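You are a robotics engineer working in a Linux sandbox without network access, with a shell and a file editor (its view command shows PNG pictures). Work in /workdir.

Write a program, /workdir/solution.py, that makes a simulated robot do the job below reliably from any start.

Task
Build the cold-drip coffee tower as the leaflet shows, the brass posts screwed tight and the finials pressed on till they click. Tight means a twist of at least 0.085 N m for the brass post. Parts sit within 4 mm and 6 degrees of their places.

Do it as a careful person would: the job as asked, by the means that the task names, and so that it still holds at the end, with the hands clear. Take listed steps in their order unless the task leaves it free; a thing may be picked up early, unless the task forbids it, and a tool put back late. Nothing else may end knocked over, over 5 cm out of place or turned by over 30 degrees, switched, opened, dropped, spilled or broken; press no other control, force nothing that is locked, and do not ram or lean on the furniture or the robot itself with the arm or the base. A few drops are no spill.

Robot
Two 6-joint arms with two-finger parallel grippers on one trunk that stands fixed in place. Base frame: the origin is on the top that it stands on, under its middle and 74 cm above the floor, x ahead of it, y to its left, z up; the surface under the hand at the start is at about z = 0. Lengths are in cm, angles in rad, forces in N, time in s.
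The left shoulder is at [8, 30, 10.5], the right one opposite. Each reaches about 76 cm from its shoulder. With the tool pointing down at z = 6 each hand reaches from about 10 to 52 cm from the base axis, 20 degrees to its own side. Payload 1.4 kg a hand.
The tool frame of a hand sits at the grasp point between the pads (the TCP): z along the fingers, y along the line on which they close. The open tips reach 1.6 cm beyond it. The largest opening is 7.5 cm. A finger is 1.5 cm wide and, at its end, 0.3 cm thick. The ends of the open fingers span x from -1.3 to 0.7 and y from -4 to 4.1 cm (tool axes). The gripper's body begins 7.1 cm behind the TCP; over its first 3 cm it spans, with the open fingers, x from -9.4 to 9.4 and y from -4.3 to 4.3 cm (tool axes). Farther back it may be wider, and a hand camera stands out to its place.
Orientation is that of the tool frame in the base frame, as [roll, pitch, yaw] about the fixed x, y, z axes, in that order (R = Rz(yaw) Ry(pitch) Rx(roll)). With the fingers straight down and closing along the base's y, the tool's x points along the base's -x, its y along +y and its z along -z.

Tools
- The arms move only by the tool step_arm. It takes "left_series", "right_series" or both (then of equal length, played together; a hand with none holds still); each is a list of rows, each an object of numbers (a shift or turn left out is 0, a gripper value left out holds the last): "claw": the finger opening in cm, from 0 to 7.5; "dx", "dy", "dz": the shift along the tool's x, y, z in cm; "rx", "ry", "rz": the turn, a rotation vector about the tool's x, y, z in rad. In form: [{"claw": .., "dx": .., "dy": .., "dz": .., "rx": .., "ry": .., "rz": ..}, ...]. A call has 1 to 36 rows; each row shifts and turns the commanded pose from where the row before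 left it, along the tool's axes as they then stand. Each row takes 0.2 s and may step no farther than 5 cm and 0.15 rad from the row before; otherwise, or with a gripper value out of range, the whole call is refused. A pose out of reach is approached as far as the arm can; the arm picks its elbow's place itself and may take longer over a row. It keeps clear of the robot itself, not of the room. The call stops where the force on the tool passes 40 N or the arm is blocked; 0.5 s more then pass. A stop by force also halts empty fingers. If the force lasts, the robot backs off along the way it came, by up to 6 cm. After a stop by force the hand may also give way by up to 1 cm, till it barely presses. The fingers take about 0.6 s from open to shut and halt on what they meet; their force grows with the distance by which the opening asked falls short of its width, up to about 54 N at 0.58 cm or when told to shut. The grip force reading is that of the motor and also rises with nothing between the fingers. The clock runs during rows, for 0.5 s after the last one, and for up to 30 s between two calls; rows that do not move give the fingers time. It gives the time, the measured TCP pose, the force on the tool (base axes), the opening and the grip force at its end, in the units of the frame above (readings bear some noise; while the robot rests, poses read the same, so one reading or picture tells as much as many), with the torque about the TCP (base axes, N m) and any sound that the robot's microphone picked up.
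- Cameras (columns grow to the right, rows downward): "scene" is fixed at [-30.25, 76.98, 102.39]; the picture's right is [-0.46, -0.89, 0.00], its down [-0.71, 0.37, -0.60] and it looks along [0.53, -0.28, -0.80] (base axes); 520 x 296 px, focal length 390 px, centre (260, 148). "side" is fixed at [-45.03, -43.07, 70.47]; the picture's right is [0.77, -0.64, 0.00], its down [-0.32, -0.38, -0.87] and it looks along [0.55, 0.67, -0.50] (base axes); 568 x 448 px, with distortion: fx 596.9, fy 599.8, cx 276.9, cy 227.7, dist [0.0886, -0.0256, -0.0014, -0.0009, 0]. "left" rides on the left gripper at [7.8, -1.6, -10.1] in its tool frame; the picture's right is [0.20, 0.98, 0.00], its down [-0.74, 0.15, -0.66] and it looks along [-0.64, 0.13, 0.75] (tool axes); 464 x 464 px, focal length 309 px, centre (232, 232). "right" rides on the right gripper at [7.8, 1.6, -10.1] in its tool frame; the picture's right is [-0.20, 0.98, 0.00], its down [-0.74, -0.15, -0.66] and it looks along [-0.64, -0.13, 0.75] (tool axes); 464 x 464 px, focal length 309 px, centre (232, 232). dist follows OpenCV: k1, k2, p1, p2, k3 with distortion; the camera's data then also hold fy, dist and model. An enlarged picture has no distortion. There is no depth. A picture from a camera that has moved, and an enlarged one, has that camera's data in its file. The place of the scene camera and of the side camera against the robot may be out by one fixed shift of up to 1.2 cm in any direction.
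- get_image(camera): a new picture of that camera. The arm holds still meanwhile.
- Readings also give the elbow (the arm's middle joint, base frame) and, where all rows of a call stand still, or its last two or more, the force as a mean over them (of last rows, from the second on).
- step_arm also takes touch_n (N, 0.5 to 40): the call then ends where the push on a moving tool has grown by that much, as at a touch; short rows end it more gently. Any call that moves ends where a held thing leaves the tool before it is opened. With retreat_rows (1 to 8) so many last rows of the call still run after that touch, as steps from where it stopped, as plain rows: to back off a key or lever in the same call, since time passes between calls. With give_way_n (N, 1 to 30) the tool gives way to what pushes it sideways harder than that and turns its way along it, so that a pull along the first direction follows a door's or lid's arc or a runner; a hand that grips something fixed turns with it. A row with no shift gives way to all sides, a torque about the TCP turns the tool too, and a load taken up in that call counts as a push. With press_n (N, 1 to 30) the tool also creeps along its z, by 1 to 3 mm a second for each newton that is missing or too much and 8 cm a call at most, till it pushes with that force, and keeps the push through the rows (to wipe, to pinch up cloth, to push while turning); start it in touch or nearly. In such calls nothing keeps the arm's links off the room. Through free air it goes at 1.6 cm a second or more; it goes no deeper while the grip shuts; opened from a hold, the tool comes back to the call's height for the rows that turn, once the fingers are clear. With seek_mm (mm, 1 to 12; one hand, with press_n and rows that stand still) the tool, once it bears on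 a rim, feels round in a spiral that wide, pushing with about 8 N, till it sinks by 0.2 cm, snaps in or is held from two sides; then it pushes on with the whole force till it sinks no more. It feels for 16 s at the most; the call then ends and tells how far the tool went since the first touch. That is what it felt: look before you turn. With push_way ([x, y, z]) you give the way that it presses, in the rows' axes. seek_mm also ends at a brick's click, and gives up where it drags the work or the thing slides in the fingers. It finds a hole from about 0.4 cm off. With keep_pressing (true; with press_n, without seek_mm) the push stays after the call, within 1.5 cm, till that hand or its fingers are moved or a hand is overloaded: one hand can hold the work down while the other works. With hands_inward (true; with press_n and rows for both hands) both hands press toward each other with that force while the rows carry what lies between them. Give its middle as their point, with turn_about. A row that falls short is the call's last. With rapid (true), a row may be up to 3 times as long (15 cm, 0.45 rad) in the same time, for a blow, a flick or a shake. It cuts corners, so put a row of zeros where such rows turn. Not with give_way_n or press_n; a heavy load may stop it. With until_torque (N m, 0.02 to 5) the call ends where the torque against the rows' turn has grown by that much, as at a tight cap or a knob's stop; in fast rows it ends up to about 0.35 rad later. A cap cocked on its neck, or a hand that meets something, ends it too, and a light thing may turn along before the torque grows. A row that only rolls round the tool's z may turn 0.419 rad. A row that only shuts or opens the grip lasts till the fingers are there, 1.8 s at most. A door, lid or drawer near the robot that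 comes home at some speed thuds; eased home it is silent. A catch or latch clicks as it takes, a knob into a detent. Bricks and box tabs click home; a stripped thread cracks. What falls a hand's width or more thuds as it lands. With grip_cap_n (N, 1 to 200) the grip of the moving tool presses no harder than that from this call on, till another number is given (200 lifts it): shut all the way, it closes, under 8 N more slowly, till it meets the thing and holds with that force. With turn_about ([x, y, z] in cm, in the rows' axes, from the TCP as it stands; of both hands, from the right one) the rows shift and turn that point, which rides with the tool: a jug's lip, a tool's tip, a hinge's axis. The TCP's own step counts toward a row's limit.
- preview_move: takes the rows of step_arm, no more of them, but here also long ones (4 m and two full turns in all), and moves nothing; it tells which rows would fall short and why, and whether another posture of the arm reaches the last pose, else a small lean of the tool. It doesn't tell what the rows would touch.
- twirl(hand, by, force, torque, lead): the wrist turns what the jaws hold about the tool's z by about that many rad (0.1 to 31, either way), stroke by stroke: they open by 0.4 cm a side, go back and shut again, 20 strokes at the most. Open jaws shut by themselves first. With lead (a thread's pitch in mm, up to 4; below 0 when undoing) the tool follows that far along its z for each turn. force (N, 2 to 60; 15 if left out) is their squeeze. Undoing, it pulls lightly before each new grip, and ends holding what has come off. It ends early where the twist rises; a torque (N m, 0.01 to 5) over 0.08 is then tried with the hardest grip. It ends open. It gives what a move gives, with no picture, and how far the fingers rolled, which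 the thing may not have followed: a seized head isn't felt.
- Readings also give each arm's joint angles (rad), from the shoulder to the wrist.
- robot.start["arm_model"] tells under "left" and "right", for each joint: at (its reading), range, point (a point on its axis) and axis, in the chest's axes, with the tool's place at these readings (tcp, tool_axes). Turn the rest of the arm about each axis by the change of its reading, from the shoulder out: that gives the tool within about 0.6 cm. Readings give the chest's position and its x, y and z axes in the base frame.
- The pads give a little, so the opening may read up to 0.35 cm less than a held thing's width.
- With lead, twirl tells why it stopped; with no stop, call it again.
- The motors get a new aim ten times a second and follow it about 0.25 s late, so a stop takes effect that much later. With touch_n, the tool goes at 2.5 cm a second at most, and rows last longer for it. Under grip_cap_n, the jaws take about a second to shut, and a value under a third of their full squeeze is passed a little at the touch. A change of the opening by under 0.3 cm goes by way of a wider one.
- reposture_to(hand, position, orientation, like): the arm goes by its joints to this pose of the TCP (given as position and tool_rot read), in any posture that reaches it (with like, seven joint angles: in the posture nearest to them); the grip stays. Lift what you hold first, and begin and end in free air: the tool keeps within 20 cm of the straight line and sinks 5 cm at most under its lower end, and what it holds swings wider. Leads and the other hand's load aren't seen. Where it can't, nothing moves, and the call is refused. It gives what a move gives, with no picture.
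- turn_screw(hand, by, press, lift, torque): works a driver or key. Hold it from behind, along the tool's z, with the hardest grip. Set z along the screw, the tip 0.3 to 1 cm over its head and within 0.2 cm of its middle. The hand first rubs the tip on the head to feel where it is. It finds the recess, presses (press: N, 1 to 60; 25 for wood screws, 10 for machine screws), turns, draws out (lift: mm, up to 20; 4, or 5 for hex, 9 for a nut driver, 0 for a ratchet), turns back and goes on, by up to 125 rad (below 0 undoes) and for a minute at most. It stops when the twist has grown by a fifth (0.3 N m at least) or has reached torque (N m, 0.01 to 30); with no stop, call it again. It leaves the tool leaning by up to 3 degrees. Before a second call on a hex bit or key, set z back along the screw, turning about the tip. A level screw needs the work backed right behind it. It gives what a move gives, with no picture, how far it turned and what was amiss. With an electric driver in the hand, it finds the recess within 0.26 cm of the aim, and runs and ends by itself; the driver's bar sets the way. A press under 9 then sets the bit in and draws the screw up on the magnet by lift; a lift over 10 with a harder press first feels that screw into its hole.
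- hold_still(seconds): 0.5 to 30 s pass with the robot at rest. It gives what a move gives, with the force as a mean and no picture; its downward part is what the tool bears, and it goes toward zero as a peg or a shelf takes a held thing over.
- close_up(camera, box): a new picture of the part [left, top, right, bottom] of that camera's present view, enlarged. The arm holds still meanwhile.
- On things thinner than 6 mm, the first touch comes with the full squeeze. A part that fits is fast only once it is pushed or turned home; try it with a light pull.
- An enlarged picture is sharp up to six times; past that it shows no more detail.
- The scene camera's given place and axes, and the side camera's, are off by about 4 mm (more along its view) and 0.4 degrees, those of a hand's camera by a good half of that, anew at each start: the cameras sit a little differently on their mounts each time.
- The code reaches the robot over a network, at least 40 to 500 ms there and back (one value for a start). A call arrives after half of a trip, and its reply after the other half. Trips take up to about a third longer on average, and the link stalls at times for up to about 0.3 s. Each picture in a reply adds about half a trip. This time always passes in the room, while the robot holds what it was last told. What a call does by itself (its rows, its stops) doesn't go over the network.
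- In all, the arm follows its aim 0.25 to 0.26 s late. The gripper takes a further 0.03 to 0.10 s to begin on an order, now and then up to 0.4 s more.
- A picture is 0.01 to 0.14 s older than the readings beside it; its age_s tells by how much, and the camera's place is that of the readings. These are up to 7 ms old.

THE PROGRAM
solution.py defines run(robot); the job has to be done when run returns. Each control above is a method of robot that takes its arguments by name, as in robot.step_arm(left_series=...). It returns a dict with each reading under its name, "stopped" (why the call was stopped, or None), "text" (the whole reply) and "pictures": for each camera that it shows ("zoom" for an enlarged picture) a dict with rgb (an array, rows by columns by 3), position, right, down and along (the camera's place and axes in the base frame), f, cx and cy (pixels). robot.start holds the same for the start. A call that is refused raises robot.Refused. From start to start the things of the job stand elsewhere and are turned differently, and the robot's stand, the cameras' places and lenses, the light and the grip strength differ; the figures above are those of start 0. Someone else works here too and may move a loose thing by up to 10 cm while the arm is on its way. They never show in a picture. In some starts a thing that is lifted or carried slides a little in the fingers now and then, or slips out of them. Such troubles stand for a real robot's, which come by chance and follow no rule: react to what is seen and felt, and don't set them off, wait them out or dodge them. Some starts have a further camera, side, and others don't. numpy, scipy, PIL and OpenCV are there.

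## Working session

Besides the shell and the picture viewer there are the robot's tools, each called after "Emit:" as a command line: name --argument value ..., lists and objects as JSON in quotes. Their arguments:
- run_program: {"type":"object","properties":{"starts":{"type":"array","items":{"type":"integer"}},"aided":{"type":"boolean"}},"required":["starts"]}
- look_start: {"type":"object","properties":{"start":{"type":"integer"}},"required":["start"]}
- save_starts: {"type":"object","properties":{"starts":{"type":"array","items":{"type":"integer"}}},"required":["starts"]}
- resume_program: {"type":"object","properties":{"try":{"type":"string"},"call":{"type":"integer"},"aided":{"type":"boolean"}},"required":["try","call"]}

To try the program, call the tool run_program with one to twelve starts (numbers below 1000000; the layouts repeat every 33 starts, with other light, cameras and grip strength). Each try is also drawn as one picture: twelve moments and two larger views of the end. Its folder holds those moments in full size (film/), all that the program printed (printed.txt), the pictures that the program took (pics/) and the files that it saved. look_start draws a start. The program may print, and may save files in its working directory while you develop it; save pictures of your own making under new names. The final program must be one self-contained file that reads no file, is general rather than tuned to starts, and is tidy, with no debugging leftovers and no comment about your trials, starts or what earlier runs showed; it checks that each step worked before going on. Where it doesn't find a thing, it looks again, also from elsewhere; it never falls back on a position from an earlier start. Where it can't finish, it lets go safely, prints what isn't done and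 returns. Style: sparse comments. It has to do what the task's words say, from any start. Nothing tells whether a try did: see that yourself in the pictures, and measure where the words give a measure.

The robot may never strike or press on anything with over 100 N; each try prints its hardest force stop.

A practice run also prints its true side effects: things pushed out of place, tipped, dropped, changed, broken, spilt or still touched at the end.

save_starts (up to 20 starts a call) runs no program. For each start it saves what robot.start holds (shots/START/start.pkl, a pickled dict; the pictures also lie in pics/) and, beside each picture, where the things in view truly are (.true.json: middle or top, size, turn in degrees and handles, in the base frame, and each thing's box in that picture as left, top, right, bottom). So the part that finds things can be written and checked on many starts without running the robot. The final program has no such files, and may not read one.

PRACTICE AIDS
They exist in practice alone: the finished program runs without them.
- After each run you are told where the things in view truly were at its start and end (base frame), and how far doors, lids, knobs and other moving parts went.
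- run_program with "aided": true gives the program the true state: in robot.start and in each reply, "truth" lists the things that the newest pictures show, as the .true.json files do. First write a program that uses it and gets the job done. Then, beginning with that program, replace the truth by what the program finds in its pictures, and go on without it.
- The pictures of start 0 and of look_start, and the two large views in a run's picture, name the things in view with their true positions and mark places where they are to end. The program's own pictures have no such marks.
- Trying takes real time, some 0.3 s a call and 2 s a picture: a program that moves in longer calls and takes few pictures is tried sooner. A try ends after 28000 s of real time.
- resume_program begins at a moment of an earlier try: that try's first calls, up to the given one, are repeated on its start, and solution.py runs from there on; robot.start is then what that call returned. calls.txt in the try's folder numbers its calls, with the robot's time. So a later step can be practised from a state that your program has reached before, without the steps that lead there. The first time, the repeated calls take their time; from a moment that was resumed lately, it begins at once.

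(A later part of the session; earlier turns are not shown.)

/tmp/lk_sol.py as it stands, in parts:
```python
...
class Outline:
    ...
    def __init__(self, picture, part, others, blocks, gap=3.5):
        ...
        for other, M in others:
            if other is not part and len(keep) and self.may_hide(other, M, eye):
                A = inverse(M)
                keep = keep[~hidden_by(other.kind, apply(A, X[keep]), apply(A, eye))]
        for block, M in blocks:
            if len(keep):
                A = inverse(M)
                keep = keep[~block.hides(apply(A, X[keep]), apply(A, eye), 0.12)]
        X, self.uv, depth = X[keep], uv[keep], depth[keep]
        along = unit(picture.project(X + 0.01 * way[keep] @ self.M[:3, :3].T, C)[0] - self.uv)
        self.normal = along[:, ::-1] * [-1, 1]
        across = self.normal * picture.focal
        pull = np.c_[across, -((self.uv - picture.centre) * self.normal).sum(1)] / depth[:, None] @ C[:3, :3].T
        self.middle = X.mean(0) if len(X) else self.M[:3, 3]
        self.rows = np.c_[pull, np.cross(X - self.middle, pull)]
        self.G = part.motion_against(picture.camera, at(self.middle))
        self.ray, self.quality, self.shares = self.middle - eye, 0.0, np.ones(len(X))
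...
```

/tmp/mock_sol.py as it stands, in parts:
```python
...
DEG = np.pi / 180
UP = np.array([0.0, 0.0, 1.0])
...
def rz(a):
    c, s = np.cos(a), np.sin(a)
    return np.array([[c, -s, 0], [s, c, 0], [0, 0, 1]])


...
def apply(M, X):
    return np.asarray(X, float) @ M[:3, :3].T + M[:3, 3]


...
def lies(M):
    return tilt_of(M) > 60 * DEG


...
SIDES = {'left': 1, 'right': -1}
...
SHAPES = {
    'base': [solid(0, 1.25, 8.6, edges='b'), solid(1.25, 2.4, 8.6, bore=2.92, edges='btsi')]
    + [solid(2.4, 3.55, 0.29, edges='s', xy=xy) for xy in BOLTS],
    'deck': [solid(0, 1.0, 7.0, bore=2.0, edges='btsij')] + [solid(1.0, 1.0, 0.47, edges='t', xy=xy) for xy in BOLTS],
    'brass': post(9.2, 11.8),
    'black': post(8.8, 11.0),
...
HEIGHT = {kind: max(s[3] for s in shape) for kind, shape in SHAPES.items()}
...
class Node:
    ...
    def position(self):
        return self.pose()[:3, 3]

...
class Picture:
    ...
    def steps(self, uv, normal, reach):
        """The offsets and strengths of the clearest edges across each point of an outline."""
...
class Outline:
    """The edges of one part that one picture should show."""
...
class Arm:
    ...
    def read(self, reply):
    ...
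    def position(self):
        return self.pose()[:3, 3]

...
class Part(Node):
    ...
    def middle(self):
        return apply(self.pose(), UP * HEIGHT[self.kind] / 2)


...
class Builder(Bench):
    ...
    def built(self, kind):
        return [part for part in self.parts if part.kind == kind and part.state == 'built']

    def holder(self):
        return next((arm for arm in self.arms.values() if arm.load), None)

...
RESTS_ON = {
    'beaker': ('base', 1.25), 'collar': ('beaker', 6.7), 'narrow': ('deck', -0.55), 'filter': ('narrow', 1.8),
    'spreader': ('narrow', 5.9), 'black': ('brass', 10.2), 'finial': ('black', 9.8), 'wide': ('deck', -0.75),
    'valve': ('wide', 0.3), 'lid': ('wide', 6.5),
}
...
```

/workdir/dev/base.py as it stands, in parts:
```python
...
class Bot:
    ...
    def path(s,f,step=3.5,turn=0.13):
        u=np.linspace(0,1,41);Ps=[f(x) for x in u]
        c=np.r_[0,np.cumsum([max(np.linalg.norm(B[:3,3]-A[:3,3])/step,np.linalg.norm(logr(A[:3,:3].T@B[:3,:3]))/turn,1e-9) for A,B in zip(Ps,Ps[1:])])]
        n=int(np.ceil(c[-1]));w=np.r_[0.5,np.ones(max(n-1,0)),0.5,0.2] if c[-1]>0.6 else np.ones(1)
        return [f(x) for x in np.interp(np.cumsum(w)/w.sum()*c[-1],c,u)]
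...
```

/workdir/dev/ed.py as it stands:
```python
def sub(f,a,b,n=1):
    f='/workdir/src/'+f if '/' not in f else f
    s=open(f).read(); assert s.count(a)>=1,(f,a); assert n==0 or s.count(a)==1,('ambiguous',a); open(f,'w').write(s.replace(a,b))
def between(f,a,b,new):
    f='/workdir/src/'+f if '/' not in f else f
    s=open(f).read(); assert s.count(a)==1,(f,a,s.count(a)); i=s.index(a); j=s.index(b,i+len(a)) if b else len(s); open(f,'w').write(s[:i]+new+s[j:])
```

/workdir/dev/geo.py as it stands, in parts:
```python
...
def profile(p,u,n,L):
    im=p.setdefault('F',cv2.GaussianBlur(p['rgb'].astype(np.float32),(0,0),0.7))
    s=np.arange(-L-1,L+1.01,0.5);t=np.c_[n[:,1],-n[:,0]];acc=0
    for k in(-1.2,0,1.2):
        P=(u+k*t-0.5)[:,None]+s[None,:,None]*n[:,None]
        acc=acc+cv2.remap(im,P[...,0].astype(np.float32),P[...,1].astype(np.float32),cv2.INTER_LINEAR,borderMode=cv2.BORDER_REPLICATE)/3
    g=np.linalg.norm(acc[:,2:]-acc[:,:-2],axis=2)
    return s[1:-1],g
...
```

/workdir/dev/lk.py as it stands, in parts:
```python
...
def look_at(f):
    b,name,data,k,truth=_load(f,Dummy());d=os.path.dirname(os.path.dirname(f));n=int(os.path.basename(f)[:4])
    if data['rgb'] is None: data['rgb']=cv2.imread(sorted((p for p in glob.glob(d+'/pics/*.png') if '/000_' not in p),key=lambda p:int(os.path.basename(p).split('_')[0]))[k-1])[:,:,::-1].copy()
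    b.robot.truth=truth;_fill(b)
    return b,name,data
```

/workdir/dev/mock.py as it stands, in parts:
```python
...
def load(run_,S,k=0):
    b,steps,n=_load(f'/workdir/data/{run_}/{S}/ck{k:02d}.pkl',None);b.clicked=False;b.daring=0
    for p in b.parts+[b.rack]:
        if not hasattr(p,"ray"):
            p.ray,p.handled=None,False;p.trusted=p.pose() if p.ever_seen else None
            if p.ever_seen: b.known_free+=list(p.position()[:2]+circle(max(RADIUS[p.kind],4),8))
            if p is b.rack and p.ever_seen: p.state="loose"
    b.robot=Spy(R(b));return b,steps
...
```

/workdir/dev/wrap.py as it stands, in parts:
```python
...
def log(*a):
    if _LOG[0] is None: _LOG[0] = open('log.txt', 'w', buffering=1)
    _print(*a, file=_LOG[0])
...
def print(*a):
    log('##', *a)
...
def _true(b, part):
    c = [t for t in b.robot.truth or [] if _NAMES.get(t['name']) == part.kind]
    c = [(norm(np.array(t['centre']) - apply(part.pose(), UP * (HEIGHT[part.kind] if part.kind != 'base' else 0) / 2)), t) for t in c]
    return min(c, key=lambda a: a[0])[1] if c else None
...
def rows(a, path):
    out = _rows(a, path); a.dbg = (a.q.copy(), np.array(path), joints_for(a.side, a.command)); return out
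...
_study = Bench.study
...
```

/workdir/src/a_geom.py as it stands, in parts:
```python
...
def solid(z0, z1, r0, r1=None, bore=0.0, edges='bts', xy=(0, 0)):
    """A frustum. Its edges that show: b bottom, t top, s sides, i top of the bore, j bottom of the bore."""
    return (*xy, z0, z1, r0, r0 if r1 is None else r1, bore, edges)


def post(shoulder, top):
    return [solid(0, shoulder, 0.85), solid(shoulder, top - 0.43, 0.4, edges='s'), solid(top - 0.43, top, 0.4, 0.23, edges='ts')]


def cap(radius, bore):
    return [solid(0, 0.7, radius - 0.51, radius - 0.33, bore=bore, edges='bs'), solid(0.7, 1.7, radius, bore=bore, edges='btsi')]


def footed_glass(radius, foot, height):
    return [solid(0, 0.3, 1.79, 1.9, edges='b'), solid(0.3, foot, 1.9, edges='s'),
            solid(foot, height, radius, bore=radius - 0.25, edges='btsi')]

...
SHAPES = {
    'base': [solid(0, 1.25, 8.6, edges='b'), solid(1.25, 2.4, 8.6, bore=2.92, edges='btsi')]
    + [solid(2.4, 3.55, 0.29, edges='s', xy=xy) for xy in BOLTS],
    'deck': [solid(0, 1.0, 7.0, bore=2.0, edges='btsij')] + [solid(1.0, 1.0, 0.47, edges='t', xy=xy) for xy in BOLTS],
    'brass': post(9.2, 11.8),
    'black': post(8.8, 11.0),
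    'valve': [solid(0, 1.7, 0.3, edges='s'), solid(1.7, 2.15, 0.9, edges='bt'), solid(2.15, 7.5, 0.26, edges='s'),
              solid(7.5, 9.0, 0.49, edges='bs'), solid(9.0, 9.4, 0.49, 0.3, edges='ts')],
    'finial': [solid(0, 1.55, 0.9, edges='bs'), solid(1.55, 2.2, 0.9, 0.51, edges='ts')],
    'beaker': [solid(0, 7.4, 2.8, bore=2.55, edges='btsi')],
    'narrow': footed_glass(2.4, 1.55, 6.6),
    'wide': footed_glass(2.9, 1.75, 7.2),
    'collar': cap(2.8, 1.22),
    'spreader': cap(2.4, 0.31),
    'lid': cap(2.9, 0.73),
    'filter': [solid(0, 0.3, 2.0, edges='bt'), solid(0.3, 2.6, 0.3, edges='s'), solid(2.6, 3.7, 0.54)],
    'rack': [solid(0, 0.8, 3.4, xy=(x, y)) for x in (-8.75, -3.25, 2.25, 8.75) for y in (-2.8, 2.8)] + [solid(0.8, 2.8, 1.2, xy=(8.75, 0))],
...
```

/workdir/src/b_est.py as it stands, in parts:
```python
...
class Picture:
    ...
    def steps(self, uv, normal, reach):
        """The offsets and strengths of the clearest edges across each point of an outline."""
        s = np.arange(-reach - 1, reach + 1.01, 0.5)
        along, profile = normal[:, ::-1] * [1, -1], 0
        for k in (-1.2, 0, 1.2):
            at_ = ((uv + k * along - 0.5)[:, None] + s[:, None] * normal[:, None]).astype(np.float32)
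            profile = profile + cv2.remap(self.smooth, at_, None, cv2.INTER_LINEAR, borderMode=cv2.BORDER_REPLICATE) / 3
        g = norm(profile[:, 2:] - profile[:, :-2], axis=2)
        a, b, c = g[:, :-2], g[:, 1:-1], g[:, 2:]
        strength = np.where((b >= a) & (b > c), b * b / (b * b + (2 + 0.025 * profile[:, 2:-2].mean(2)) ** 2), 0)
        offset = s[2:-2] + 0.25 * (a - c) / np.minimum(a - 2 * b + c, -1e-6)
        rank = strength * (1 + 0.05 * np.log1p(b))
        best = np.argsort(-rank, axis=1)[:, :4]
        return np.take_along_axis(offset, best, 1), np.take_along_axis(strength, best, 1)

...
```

View /workdir/my/t.png

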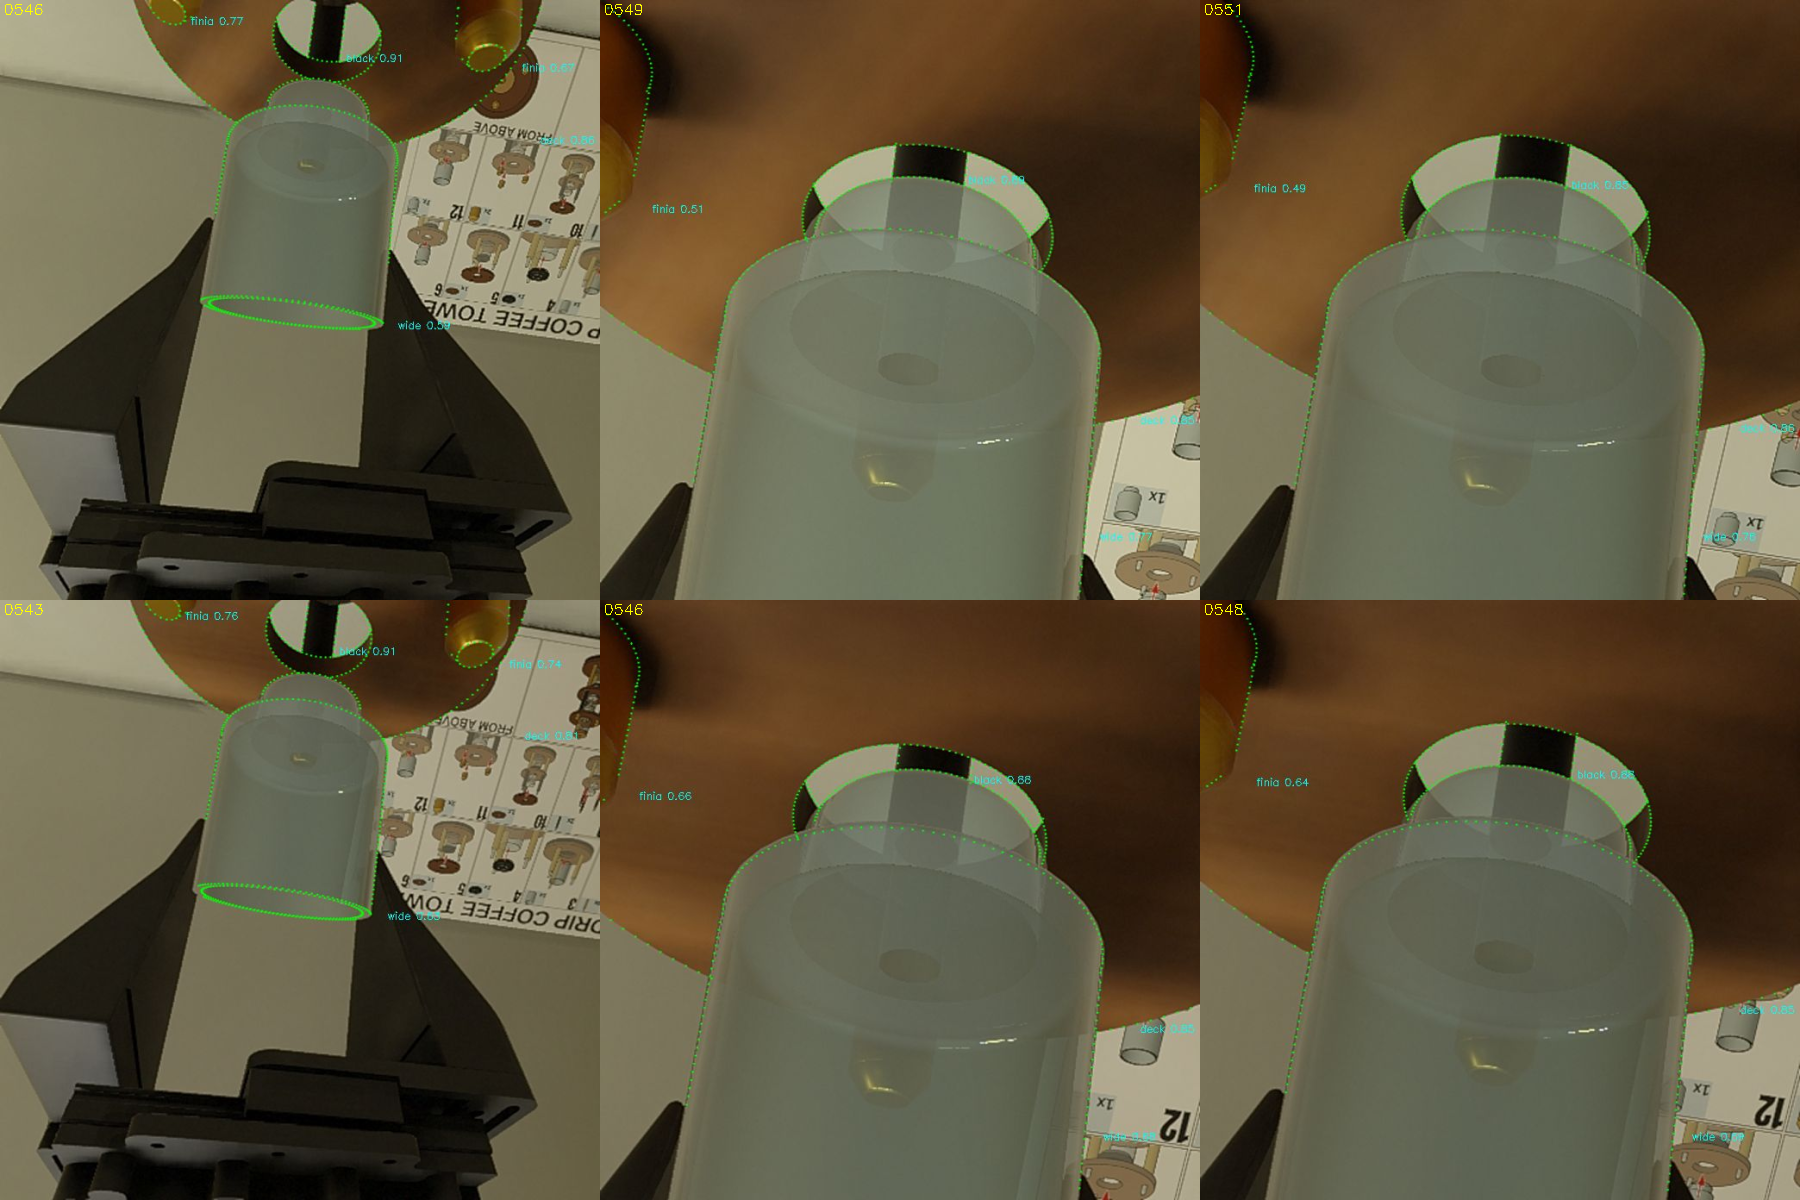

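```bash
cd /workdir && cat dev/off.py dev/lk.py; du -sh data/* | tail -8; df -h /workdir | tail -1
```

```text
import sys,json,pickle,glob,time,os
for f in sorted(glob.glob('/workdir/src/[a-z]_*.py')): exec(compile(open(f).read(),f,'exec'))
np.set_printoptions(precision=3,suppress=True,linewidth=190)
NAMES={'tall glass beaker':'beaker','beaker collar':'collar','narrow coffee glass':'narrow','stemmed steel filter':'filter','steel drip spreader':'spreader','wide water glass':'wide','wooden water lid':'lid','brass drip valve':'valve','round deck':'deck','black post':'black','brass post':'brass','brass finial':'finial'}
def canon(side,q):
    s=SIDES[side];return np.array([-s*q[0],q[1],q[3]-np.pi/2,q[4],s*(q[5]-np.pi/2),-s*q[6]])
def campose(p): return frame(np.array([p['right'],p['down'],p['along']]).T,p['position'])
def loadrun(run):
    L=pickle.load(open(f'/workdir/data/{run}/log.pkl','rb'));out=[]
    fs=[f for f in sorted(glob.glob(f'/workdir/data/{run}/pics/*.png')) if not f.split('/')[-1].startswith('000')]
    es=[e for e in L if e['r']['pics']];assert len(fs)==len(es)
    truth={}
    for e,f in zip(es,fs):
        d=dict(list(e['r']['pics'].values())[0]);d['rgb']=cv2.imread(f)[:,:,::-1].copy();d['cam']=e['kw']['camera'];d['tag']=e['tag'];d['file']=f;d['last']=e['last']
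        d['q']={s:canon(s,e['last'][s+'_joint angles']) for s in SIDES};d['w']={s:e['last'][s+'_width'] for s in SIDES};out.append(d)
        for t in e['r'].get('truth') or []:
            k=NAMES.get(t['name'],t['name'])
            if not any(k==a[0] and np.hypot(a[1]-t['centre'][0],a[2]-t['centre'][1])<1 for a in truth): truth[(k,*t['centre'][:2])]=t
    return out,truth
def draw(pic,lines,sc=2,blocks=()):
    im=cv2.resize(pic.rgb[:,:,::-1],None,fx=sc,fy=sc,interpolation=cv2.INTER_CUBIC)
    im=np.ascontiguousarray(np.clip(255*(np.clip(im,0,255)/255.)**0.75,0,255).astype(np.uint8))
    for l in lines:
        if l.picture is not pic: continue
        for x,y in l.uv: cv2.circle(im,(int((x*sc-.5)*16),int((y*sc-.5)*16)),10,(0,255,0) if l.quality>.3 else (0,0,255),-1,cv2.LINE_AA,4)
        cv2.putText(im,'%s %.2f'%(l.part.kind[:4],l.quality),tuple(int(v) for v in l.uv.max(0)*sc),0,0.4,(255,255,0),1)
    for b,M in blocks:
        uv,z=pic.project(apply(M,b.corners))
        if z.min()>1: cv2.polylines(im,[cv2.convexHull((uv*sc).astype(np.int32))],True,(255,0,255),1)
    return im
def blocks_of(d): return [p for s in SIDES for p in arm_blocks(s,links(s,d['q'][s]),d['w'][s])]+[(b,np.eye(4)) for b in MAST]
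"""offline access to the looks of a run"""
import sys,os,glob,pickle
_src=''.join(open(f).read() for f in sorted(glob.glob('/workdir/src/[a-z]_*.py')))+open('/workdir/dev/wrap.py').read().replace('#CFG#','CFG.update(views=False)')
open('/tmp/lk_sol.py','w').write(_src);exec(compile(_src,'/tmp/lk_sol.py','exec'))
_LOG[0]=open('/dev/null','w');print=_print
def _fill(b):
    b.daring=getattr(b,"daring",0)
    for p in b.parts+[b.rack]:
        if not hasattr(p,"ray"):
            p.ray,p.handled=None,False;p.trusted=p.pose() if p.ever_seen else None
            if p.ever_seen and p.state!="held": b.known_free+=list(p.position()[:2]+circle(max(RADIUS[p.kind],4),8))
            if p is b.rack and p.ever_seen: p.state="loose"
class Dummy: n=0;pics=0;truth=None
def look_at(f):
    b,name,data,k,truth=_load(f,Dummy());d=os.path.dirname(os.path.dirname(f));n=int(os.path.basename(f)[:4])
    if data['rgb'] is None: data['rgb']=cv2.imread(sorted((p for p in glob.glob(d+'/pics/*.png') if '/000_' not in p),key=lambda p:int(os.path.basename(p).split('_')[0]))[k-1])[:,:,::-1].copy()
    b.robot.truth=truth;_fill(b)
    return b,name,data
14M	data/015_start6
14M	data/015_start7
104M	data/020
914M	data/022
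1.4G	data/023
283M	data/024
1.4G	data/026
216K	data/prev.pkl
/dev/vda        252G  8.5G   73G  11% /
```

```bash
cd /workdir && cat > dev/bias.py <<'E'
exec(open('/workdir/dev/lk.py').read())
import re,collections
R=collections.defaultdict(list)
for f in sorted(sum([glob.glob(f'/workdir/data/{r}/*/log.txt') for r in sys.argv[1].split(',')],[])):
    lines=open(f).read().split('\n');done=True
    for i,l in enumerate(lines):
        if m:=re.match(r' > set_down St\((\w) (\w+) h(\S+) lean(\S+) .* at \[(.*)\]',l): kind=m[2];head=float(m[3]);lean=float(m[4]);done=float(m[5].split()[2])<1
        if l.startswith(' < line_up') and not done and (len(sys.argv)<3 or kind in sys.argv[2:]):
            done=True
            n=[int(x.split()[0]) for x in lines[i-3:i] if ' look ' in x]
            if not n: continue
            try: b,name,data=look_at(f[:-7]+'looks/%04d.pkl'%n[-1])
            except Exception as e: continue
            _study(b,name,data);part=b.holder().load
            t=_true(b,part)
            ref={'brass':None,'beaker':None,'deck':None}.get(kind,0)
            if not t or norm(part.middle()-t['centre'])>1: continue
            cands=[p for p in b.parts if p.state=='built' and p.kind==(RESTS_ON[kind][0] if kind in RESTS_ON else 'black' if b.built('black') else 'brass')]
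            cands=sorted(cands,key=lambda p:norm(p.middle()-part.position()))[:3 if kind=='deck' else 1]
            es=[p.middle()-tt['centre'] for p in cands if (tt:=_true(b,p)) and norm(p.middle()-tt['centre'])<1]
            if not es: continue
            e=rz(-head*DEG)@(part.middle()-t['centre']-np.mean(es,0));e[1]*=SIDES[b.holder().side]
            R[kind].append((*e,lean))
for k,v in R.items():
    v=np.array(v);print(k,len(v),'mean',v[:,:3].mean(0),'sd',v[:,:3].std(0),'max',np.abs(v[:,:3]).max(0),'lean %.0f'%v[:,3].mean())
E
export OMP_NUM_THREADS=1; time python dev/bias.py 023,026
```

```text
brass 19 mean [ 0.08  0.   -0.02] sd [0.09 0.08 0.05] max [0.24 0.16 0.1 ] lean 22
collar 22 mean [ 0.06  0.   -0.07] sd [0.07 0.04 0.04] max [0.24 0.06 0.14] lean 22
deck 41 mean [-0.06 -0.01  0.03] sd [0.05 0.04 0.04] max [0.22 0.1  0.12] lean 29
narrow 22 mean [ 0.15  0.02 -0.04] sd [0.05 0.04 0.04] max [0.24 0.08 0.1 ] lean 28
filter 20 mean [ 0.22  0.03 -0.11] sd [0.06 0.04 0.05] max [0.3  0.13 0.21] lean 29
spreader 20 mean [ 0.09  0.02 -0.13] sd [0.08 0.04 0.04] max [0.29 0.1  0.24] lean 28
black 39 mean [ 0.11  0.01 -0.03] sd [0.07 0.04 0.06] max [0.22 0.11 0.29] lean 28
finial 20 mean [ 0.02  0.01 -0.  ] sd [0.11 0.05 0.05] max [0.37 0.09 0.11] lean 36
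wide 16 mean [ 0.08  0.01 -0.07] sd [0.05 0.04 0.04] max [0.16 0.08 0.16] lean 39
valve 17 mean [-0.12 -0.02  0.03] sd [0.2  0.03 0.09] max [0.6  0.08 0.29] lean 41
lid 14 mean [ 0.04  0.02 -0.01] sd [0.05 0.05 0.03] max [0.2  0.11 0.08] lean 46
real	2m31.734s
user	2m28.644s
sys	0m2.376s
```

```bash
cd /workdir && cat dev/zoom.py; export OMP_NUM_THREADS=1; python dev/zoom.py my/t.png wide 800 data/026/22/looks/0548.pkl data/026/22/looks/0543.pkl
```

```text
"""zoom.py out kind size looks... : crops round a part, plain and with outline"""
exec(open('/workdir/dev/lk.py').read())
out,kind,size=sys.argv[1],sys.argv[2],float(sys.argv[3]);cols=[]
for f in sys.argv[4:]:
    b,name,data=look_at(f);lines=b.study(name,data);pic=Picture(b.cameras[name],data)
    c=[l for p,l in lines.items() if p.kind==kind]
    if not c: print('none',f);continue
    l=max(c,key=lambda l:(l.part.state=='held',len(l.uv)))
    m=(l.uv.min(0)+l.uv.max(0))/2;h=np.ptp(l.uv,axis=0).max()*size/2;k=300/(2*h)
    A=np.array([[k,0,-(m[0]-h)*k+k/2-.5],[0,k,-(m[1]-h)*k+k/2-.5]])
    im=cv2.warpAffine(pic.rgb[:,:,::-1],A,(300,300),flags=cv2.INTER_CUBIC);im=np.clip(255*(np.clip(im,0,255)/255)**0.7,0,255).astype(np.uint8);im2=im.copy()
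    for x,y in (l.uv-m+h)*k-.5: cv2.circle(im2,(int(x*16),int(y*16)),12,(0,255,0),-1,cv2.LINE_AA,4)
    cv2.putText(im2,'%s %.2f'%('/'.join(f.split('/')[-3::2])[:-4],l.quality),(2,12),0,0.45,(255,255,0),1);cols.append(np.vstack([im,im2]))
cv2.imwrite(out,np.hstack(cols))
```

View /workdir/my/t.png

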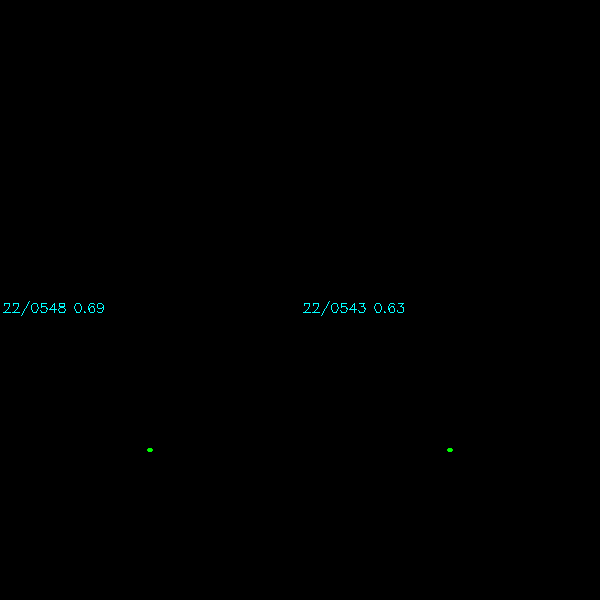

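```bash
cd /workdir && export OMP_NUM_THREADS=1; python - <<'E'
exec(open('/workdir/dev/lk.py').read())
b,name,data=look_at('/workdir/data/026/22/looks/0020.pkl') if os.path.exists('/workdir/data/026/22/looks/0020.pkl') else look_at(sorted(glob.glob('/workdir/data/026/22/looks/*.pkl'))[5])
seen=set()
for f in sorted(glob.glob('/workdir/data/026/22/looks/*.pkl'))[:12]:
    b,name,data=look_at(f)
    for t in b.robot.truth or []:
        if t['name'] not in seen: seen.add(t['name']);print({k:v for k,v in t.items() if k!='box'})
E
cat runs/026_start22/printed.txt | head -5; ls runs/026_start22 | grep -v ck
```

```text
{'name': 'tall glass beaker', 'centre': [18.7, -21.2, 3.7], 'size': [5.6, 5.6, 7.4], 'yaw': 111.0, 'tilt': 0, 'foot_top_z': [0.0, 7.4]}
{'name': 'beaker collar', 'centre': [17.1, 21.2, 0.9], 'size': [5.6, 5.6, 1.7], 'yaw': 142.0, 'tilt': 0, 'foot_top_z': [0.0, 1.7]}
{'name': 'narrow coffee glass', 'centre': [59.6, -3.5, 3.3], 'size': [4.8, 4.8, 6.6], 'yaw': 146.0, 'tilt': 0, 'foot_top_z': [0.0, 6.6]}
{'name': 'stemmed steel filter', 'centre': [26.8, 1.2, 1.9], 'size': [4.0, 4.0, 3.7], 'yaw': -58.0, 'tilt': 0, 'foot_top_z': [0.0, 3.7]}
{'name': 'steel drip spreader', 'centre': [32.2, -27.3, 0.9], 'size': [4.8, 4.8, 1.7], 'yaw': 14.0, 'tilt': 0, 'foot_top_z': [0.0, 1.7]}
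{'name': 'wide water glass', 'centre': [44.9, -4.9, 3.6], 'size': [5.8, 5.8, 7.2], 'yaw': 141.0, 'tilt': 0, 'foot_top_z': [0.0, 7.2]}
{'name': 'wooden water lid', 'centre': [33.9, -13.9, 0.9], 'size': [5.8, 5.8, 1.7], 'yaw': 56.0, 'tilt': 0, 'foot_top_z': [0.0, 1.7]}
{'name': 'brass drip valve', 'centre': [24.2, 49.5, 5.8], 'size': [1.8, 1.8, 9.4], 'yaw': -99.0, 'tilt': 0, 'foot_top_z': [1.1, 10.5]}
{'name': 'round deck', 'centre': [42.5, 41.4, 1.9], 'size': [14.0, 14.0, 1.0], 'yaw': -81.0, 'tilt': 0, 'foot_top_z': [1.4, 2.4]}
{'name': 'black post', 'centre': [18.5, 32.7, 6.3], 'size': [1.7, 1.7, 11.0], 'yaw': -99.0, 'tilt': 0, 'foot_top_z': [0.8, 11.8]}
{'name': 'brass post', 'centre': [24.1, 31.8, 6.7], 'size': [1.7, 1.7, 11.8], 'yaw': -99.0, 'tilt': 0, 'foot_top_z': [0.8, 12.6]}
{'name': 'brass finial', 'centre': [50.2, 28.8, 1.1], 'size': [1.8, 1.8, 2.2], 'yaw': 68.0, 'tilt': 0, 'foot_top_z': [0.0, 2.2]}
steps 19 calls 618 pics 149 cpu 103
calls.txt
film
film.png
log.txt
looks
moves.pkl
pics
printed.txt
solution.py
views
```

```bash
cd /workdir && cat > dev/shape.py <<'E'
"""shape.py runs count: least squares for offsets of each edge, with truth poses"""
exec(open('/workdir/dev/lk.py').read())
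import random,collections
KEYS={}
for kind,shape in SHAPES.items():
    if kind=='rack': continue
    for i,s in enumerate(shape):
        ii=min(i,2) if kind=='base' else min(i,1) if kind=='deck' else i
        for e in s[7]:
            for c in ('r',) if e=='s' else ('r','z'): KEYS.setdefault((kind,ii,e,c),len(KEYS))
KEYS[('all',0,'bright','px')]=len(KEYS)
N=len(KEYS);H=np.zeros((N,N));g=np.zeros(N);cnt=np.zeros(N);stren=np.zeros(N)
def label(kind,X):
    """for each local point: solid, edge, radial direction"""
    best=np.full(len(X),9.);out=[None]*len(X);rad=np.zeros((len(X),3))
    for i,(x,y,z0,z1,r0,r1,bore,edges) in enumerate(SHAPES[kind]):
        ii=min(i,2) if kind=='base' else min(i,1) if kind=='deck' else i
        P=X[:,:2]-[x,y];rr=norm(P,axis=1)
        for e in edges:
            if e=='s': u=(X[:,2]-z0)/(z1-z0);d=np.abs(rr-r0-(r1-r0)*u)+9*((u<0.01)|(u>0.99))
            else: r,z={'b':(r0,z0),'t':(r1,z1),'i':(bore,z1),'j':(bore,z0)}[e];d=np.hypot(rr-r,X[:,2]-z)
            for k in np.flatnonzero(d<best): best[k]=d[k];out[k]=(kind,ii,e);rad[k,:2]=P[k]/rr[k]
    return out,rad
_oi=Outline.__init__
import inspect,textwrap
src=textwrap.dedent(inspect.getsource(Outline.__init__)).replace('X, self.uv, depth = X[keep], uv[keep], depth[keep]','X, self.uv, depth = X[keep], uv[keep], depth[keep]; self.local=local[keep]')
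exec(src);Outline.__init__=__init__
fs=sorted(sum([glob.glob(f'/workdir/data/{r}/*/looks/*.pkl') for r in sys.argv[1].split(',')],[]));random.seed(int(sys.argv[3]));random.shuffle(fs);used=0
for f in fs[:int(sys.argv[2])]:
    try: b,name,data=look_at(f)
    except Exception as e: continue
    if name not in SIDES or not b.robot.truth: continue
    b.discover=lambda *a:None;b.identify=lambda *a:None
    lines=_study(b,name,data);rows=[];pri=[]
    lines=[l for p,l in lines.items() if l.quality>0.55 and len(l.uv)>20 and not lies(l.M) and norm(l.ray)<45]
    good=[]
    for l in lines:
        p=l.part;t=_true(b,p) if p.kind!='base' else None
        if p.kind!='base' and (not t or norm(p.middle()-t['centre'])>0.9 or t['tilt']>3): continue
        good.append((l,t))
    if len(good)<2: continue
    m=6+6*len(good);A=np.zeros((N+m,N+m));c=np.zeros(N+m);A[N:N+6,N:N+6]=np.diag(1/np.array([1,1,1,.03,.03,.03])**2)
    for j,(l,t) in enumerate(good):
        off,st=l.picture.steps(l.uv,l.normal,3);w=st*np.exp(-0.5*(off/1.2)**2);k=w.argmax(1);o=off[np.arange(len(k)),k];w=w.max(1)
        labs,rad=label(l.part.kind,l.local);pull=l.rows[:,:3];J=np.zeros((len(o),N+m));R=l.M[:3,:3]
        for n,lab in enumerate(labs):
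            J[n,KEYS[lab+('r',)]]=pull[n]@R@rad[n];cnt[KEYS[lab+('r',)]]+=1;stren[KEYS[lab+('r',)]]+=w[n]
            if lab[2]!='s': J[n,KEYS[lab+('z',)]]=pull[n]@R[:,2]
        sm=l.picture.smooth.mean(2);val=lambda d:cv2.remap(sm,((l.uv-.5+l.normal*(o+d)[:,None])[None]).astype(np.float32),None,cv2.INTER_LINEAR)[0]
        a1,a0=val(1.5),val(-1.5);J[:,N-1]=(a1-a0)/(a1+a0+10)
        X=apply(l.M,l.local);mid=apply(l.M,UP*HEIGHT[l.part.kind]/2);eye=l.picture.camera.position()
        J[:,N:N+6]=np.c_[pull,np.cross(X-eye,pull)];s=N+6+6*j;J[:,s:s+6]=np.c_[pull,np.cross(X-mid,pull)]
        w=w*(w>0.3)/0.6**2/max(len(o)/80,1);A+=J.T*w@J;c+=J.T@(w*o)
        tv=np.cross(R[:,2],UP)
        if t: mean=np.r_[t['centre']-mid,tv*(t['tilt']==0)];sg=np.r_[[0.04]*3,np.array([.3,.3,2])*DEG if t['tilt']==0 else np.array([2,2,2])*DEG]
        else: mean=np.r_[0,0,-l.M[2,3],tv];sg=np.r_[1,1,.02,.1*DEG,.1*DEG,2*DEG]
        A[s:s+6,s:s+6]+=np.diag(1/sg**2);c[s:s+6]+=mean/sg**2
    K=A[:N,N:]@np.linalg.inv(A[N:,N:]);H+=A[:N,:N]-K@A[N:,:N];g+=c[:N]-K@c[N:];used+=1
pickle.dump((KEYS,H,g,cnt,stren,used),open(f'/workdir/my/shape{sys.argv[3]}.pkl','wb'))
E
cat > my/shs.py <<'E'
import pickle,numpy as np,sys
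D=[pickle.load(open(f'my/shape{k}.pkl','rb')) for k in sys.argv[1:]];KEYS=D[0][0]
H,g,cnt,st=[sum(d[k] for d in D) for k in (1,2,3,4)];P=np.eye(len(g))/0.1**2;P[-1,-1]=0.1
C=np.linalg.inv(H+P);x=C@g;last=None
print(sum(d[5] for d in D))
for k,i in KEYS.items():
    if k[0]!=last: print();print(k[0],end=': ');last=k[0]
    if k[3]=='r': print(f' [{k[1]}{k[2]} q{st[i]/max(cnt[i],1):.2f}]',end='')
    print(f' {k[3]}{x[i]:+.3f}'+('?' if C[i,i]**.5>.02 else ''),end='')
E
export OMP_NUM_THREADS=1; (python dev/shape.py 023,026 700 1 & python dev/shape.py 023,026 700 2; wait); python my/shs.py 1 2
```

```text
991

base:  [0b q0.94] r-0.015 z+0.037 [1b q0.83] r-0.024 z-0.020 [1t q0.93] r-0.018 z+0.018 [1s q0.91] r-0.018 [1i q0.89] r+0.004 z-0.037 [2s q0.76] r-0.003
deck:  [0b q0.87] r-0.006 z+0.032 [0t q0.92] r-0.004 z+0.026 [0s q0.93] r-0.006 [0i q0.91] r+0.010 z+0.029 [0j q0.77] r+0.013 z+0.035 [1t q0.88] r+0.014 z+0.025
brass:  [0b q0.85] r-0.002 z+0.053 [0t q0.85] r-0.006 z+0.015 [0s q0.89] r-0.008 [1s q0.89] r-0.004 [2t q0.82] r-0.001 z+0.000 [2s q0.85] r+0.005
black:  [0b q0.92] r-0.013 z+0.045 [0t q0.77] r-0.002 z+0.011 [0s q0.91] r-0.013 [1s q0.88] r-0.004 [2t q0.81] r+0.000 z-0.015 [2s q0.83] r-0.000
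valve:  [0s q0.35] r-0.002 [1b q0.84] r-0.007 z+0.028 [1t q0.81] r-0.018 z+0.002 [2s q0.93] r+0.004 [3b q0.84] r-0.003 z+0.032 [3s q0.94] r-0.001 [4t q0.83] r+0.011 z+0.029 [4s q0.76] r+0.025
finial:  [0b q0.86] r-0.006 z-0.005 [0s q0.87] r-0.007 [1t q0.85] r-0.006 z-0.010 [1s q0.76] r+0.008
beaker:  [0b q0.81] r-0.003 z+0.165 [0t q0.85] r-0.001 z+0.012 [0s q0.89] r-0.004 [0i q0.76] r+0.001 z+0.018
narrow:  [0b q0.71] r-0.016 z+0.095 [1s q0.81] r-0.005 [2b q0.67] r-0.018 z+0.122 [2t q0.78] r-0.003 z+0.028 [2s q0.90] r-0.013 [2i q0.72] r-0.001 z+0.034
wide:  [0b q0.76] r-0.020 z+0.075 [1s q0.86] r+0.011 [2b q0.75] r-0.007 z+0.034 [2t q0.76] r-0.004 z+0.027 [2s q0.89] r-0.008 [2i q0.66] r+0.000 z+0.030
collar:  [0b q0.73] r-0.005 z-0.011 [0s q0.03] r+0.000? [1b q0.77] r-0.017 z-0.055 [1t q0.79] r-0.043 z-0.054 [1s q0.91] r-0.016 [1i q0.69] r-0.017 z-0.034
spreader:  [0b q0.69] r-0.022 z-0.022 [0s q0.38] r-0.006 [1b q0.80] r-0.008 z-0.039 [1t q0.78] r-0.029 z-0.060 [1s q0.80] r-0.011 [1i q0.75] r-0.013 z-0.024
lid:  [0b q0.74] r-0.034 z-0.001 [0s q0.50] r-0.009 [1b q0.81] r-0.015 z-0.010 [1t q0.82] r-0.036 z-0.025 [1s q0.86] r-0.012 [1i q0.90] r+0.006 z-0.008
filter:  [0b q0.76] r-0.019 z+0.067 [0t q0.87] r-0.018 z+0.040 [1s q0.79] r-0.004 [2b q0.70] r+0.007 z-0.010 [2t q0.74] r-0.016 z-0.036 [2s q0.84] r+0.001
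all:  px-0.307
```

```bash
cd /workdir && cp -r src src_bak_026 && python - <<'E'
exec(open('/workdir/dev/ed.py').read())
sub('b_est.py','''        offset = s[2:-2] + 0.25 * (a - c) / np.minimum(a - 2 * b + c, -1e-6)
''','''        offset = s[2:-2] + 0.25 * (a - c) / np.minimum(a - 2 * b + c, -1e-6)
        light = profile.mean(2) + 5
        offset += 0.35 * (light[:, 4:] - light[:, :-4]) / (light[:, 4:] + light[:, :-4])  # blur lets the brighter side grow
''')
sub('a_geom.py','''def post(shoulder, top):
    return [solid(0, shoulder, 0.85), solid(shoulder, top - 0.43, 0.4, edges='s'), solid(top - 0.43, top, 0.4, 0.23, edges='ts')]


def cap(radius, bore):
    return [solid(0, 0.7, radius - 0.51, radius - 0.33, bore=bore, edges='bs'), solid(0.7, 1.7, radius, bore=bore, edges='btsi')]


def footed_glass(radius, foot, height):
    return [solid(0, 0.3, 1.79, 1.9, edges='b'), solid(0.3, foot, 1.9, edges='s'),
''','''def post(shoulder, top):
    return [solid(0.02, shoulder, 0.84), solid(shoulder, top - 0.43, 0.396, edges='s'), solid(top - 0.43, top, 0.4, 0.23, edges='ts')]


def cap(radius, bore):
    return [solid(0, 0.7, radius - 0.515, radius - 0.33, bore=bore, edges='bs'), solid(0.7, 1.68, radius, bore=bore, edges='btsi')]


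def footed_glass(radius, foot, height):
    return [solid(0.06, 0.3, 1.772, 1.9, edges='b'), solid(0.3, foot, 1.9, edges='s'),
''')
sub('a_geom.py',"""[solid(0, 1.25, 8.6, edges='b'), solid(1.25, 2.4, 8.6, bore=2.92, edges='btsi')]""","""[solid(0, 1.21, 8.58, edges='b'), solid(1.21, 2.39, 8.58, bore=2.92, edges='btsi')]""")
sub('a_geom.py',"""[solid(0, 1.0, 7.0, bore=2.0, edges='btsij')] + [solid(1.0, 1.0, 0.47,""","""[solid(0, 1.0, 6.995, bore=2.01, edges='btsij')] + [solid(1.0, 1.0, 0.48,""")
sub('a_geom.py',"solid(1.7, 2.15, 0.9, edges='bt')","solid(1.7, 2.13, 0.888, edges='bt')")
sub('a_geom.py',"[solid(0, 1.55, 0.9, edges='bs'), solid(1.55, 2.2, 0.9, 0.51, edges='ts')]","[solid(0, 1.55, 0.893, edges='bs'), solid(1.55, 2.2, 0.9, 0.51, edges='ts')]")
sub('a_geom.py',"[solid(0, 7.4, 2.8, bore=2.55,","[solid(0.14, 7.4, 2.797, bore=2.55,")
sub('a_geom.py',"footed_glass(2.4, 1.55, 6.6)","footed_glass(2.39, 1.65, 6.6)")
sub('a_geom.py',"footed_glass(2.9, 1.75, 7.2)","footed_glass(2.894, 1.76, 7.2)")
sub('a_geom.py',"cap(2.8, 1.22)","cap(2.78, 1.2)")
sub('a_geom.py',"cap(2.4, 0.31)","cap(2.385, 0.3)")
sub('a_geom.py',"cap(2.9, 0.73)","cap(2.88, 0.735)")
sub('a_geom.py',"[solid(0, 0.3, 2.0, edges='bt'), solid(0.3, 2.6, 0.3, edges='s'), solid(2.6, 3.7, 0.54)]","[solid(0.09, 0.36, 1.98, edges='bt'), solid(0.36, 2.6, 0.296, edges='s'), solid(2.6, 3.7, 0.538)]")
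E
grep -n "lift_of\|SHAPES\[" src/*.py | cut -c1-150; export OMP_NUM_THREADS=1; (python dev/shape.py 023,026 500 1 & python dev/shape.py 023,026 500 2; wait); python my/shs.py 1 2
```

```text
src/a_geom.py:283:def lift_of(kind, tilt):
src/a_geom.py:285:    return max(r * np.sin(tilt) - z * np.cos(tilt) for s in SHAPES[kind] for z, r in zip(s[2:4], s[4:6]))
src/a_geom.py:291:    for x, y, z0, z1, r0, r1, bore, edges in SHAPES[kind]:
src/a_geom.py:317:    for x, y, z0, z1, r0, r1, bore, _ in SHAPES[kind]:
src/d_see.py:35:    _, _, z0, z1, r, _, bore, _ = max(SHAPES[kind], key=lambda s: s[4] * (s[3] - s[2] + s[4] + s[6]))
src/d_see.py:49:    M = frame(ry(LYING[kind]), (-np.sin(LYING[kind]) * HEIGHT[kind] / 2, 0, lift_of(kind, LYING[kind])))
src/e_plan.py:7:    for x, y, z0, z1, r0, r1, bore, _ in SHAPES[kind]:
src/e_plan.py:15:    return Block([(*p, z) for s in SHAPES[kind] for z in s[2:4] for p in s[:2] + circle(s[4] * 1.02, 16)])
src/f_bench.py:58:    _, _, z0, z1, r, _, _, _ = SHAPES[part.kind][-1]
src/g_grip.py:42:        rest, M = frame(ry(tilt), UP * lift_of(kind, abs(tilt))), hand_pose((0, 0, 0), 0, lean)
src/g_grip.py:59:        self.opening, self.plumb, self.lift = min(GRIPS[kind][1] + gap, OPEN), self.entries[0] + HOVER + 0.1, lift_of(kind, tilt)
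709

base:  [0b q0.94] r-0.001 z+0.042 [1b q0.85] r-0.010 z+0.026 [1t q0.90] r-0.002 z+0.038 [1s q0.88] r-0.002 [1i q0.89] r+0.003 z-0.018 [2s q0.76] r-0.002
deck:  [0b q0.87] r-0.001 z+0.034 [0t q0.92] r-0.000 z+0.029 [0s q0.92] r-0.002 [0i q0.92] r+0.003 z+0.031 [0j q0.82] r+0.006 z+0.036 [1t q0.90] r+0.010 z+0.029
brass:  [0b q0.81] r+0.008 z+0.036 [0t q0.86] r+0.001 z+0.023 [0s q0.89] r+0.001 [1s q0.89] r-0.000 [2t q0.81] r+0.000 z+0.006 [2s q0.84] r+0.008
black:  [0b q0.89] r-0.002 z+0.024 [0t q0.76] r+0.005 z+0.017 [0s q0.93] r-0.005 [1s q0.89] r-0.001 [2t q0.82] r+0.000 z-0.010 [2s q0.83] r+0.003
valve:  [0s q0.33] r-0.000 [1b q0.84] r+0.002 z+0.025 [1t q0.84] r-0.008 z+0.018 [2s q0.93] r+0.005 [3b q0.84] r-0.002 z+0.034 [3s q0.94] r-0.000 [4t q0.83] r+0.011 z+0.031 [4s q0.75] r+0.025
finial:  [0b q0.86] r-0.001 z-0.004 [0s q0.89] r-0.002 [1t q0.86] r-0.007 z-0.008 [1s q0.76] r+0.009
beaker:  [0b q0.81] r+0.001 z+0.057 [0t q0.84] r+0.001 z+0.016 [0s q0.91] r-0.002 [0i q0.77] r+0.001 z+0.020
narrow:  [0b q0.58] r-0.015 z+0.048 [1s q0.75] r-0.001 [2b q0.80] r-0.007 z+0.076 [2t q0.77] r+0.005 z+0.028 [2s q0.89] r-0.003 [2i q0.69] r+0.008 z+0.034
wide:  [0b q0.74] r-0.014 z+0.026 [1s q0.84] r+0.002 [2b q0.75] r-0.002 z+0.024 [2t q0.76] r-0.000 z+0.026 [2s q0.88] r-0.005 [2i q0.66] r+0.004 z+0.029
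collar:  [0b q0.78] r-0.005 z-0.040 [0s q0.03] r+0.000? [1b q0.74] r+0.005 z-0.058 [1t q0.81] r-0.025 z-0.048 [1s q0.88] r+0.004 [1i q0.68] r-0.001 z-0.030
spreader:  [0b q0.74] r-0.010 z-0.030 [0s q0.31] r+0.008 [1b q0.78] r+0.005 z-0.044 [1t q0.79] r-0.018 z-0.048 [1s q0.76] r+0.001 [1i q0.75] r-0.003 z-0.014
lid:  [0b q0.80] r-0.018 z-0.011 [0s q0.40] r+0.002 [1b q0.75] r+0.003 z-0.014 [1t q0.81] r-0.018 z-0.021 [1s q0.76] r+0.001 [1i q0.80] r-0.001 z+0.002
filter:  [0b q0.67] r-0.012 z-0.009 [0t q0.85] r-0.009 z+0.004 [1s q0.81] r-0.001 [2b q0.74] r+0.009 z-0.020 [2t q0.75] r-0.014 z-0.045 [2s q0.84] r+0.004
all:  px-0.065
```

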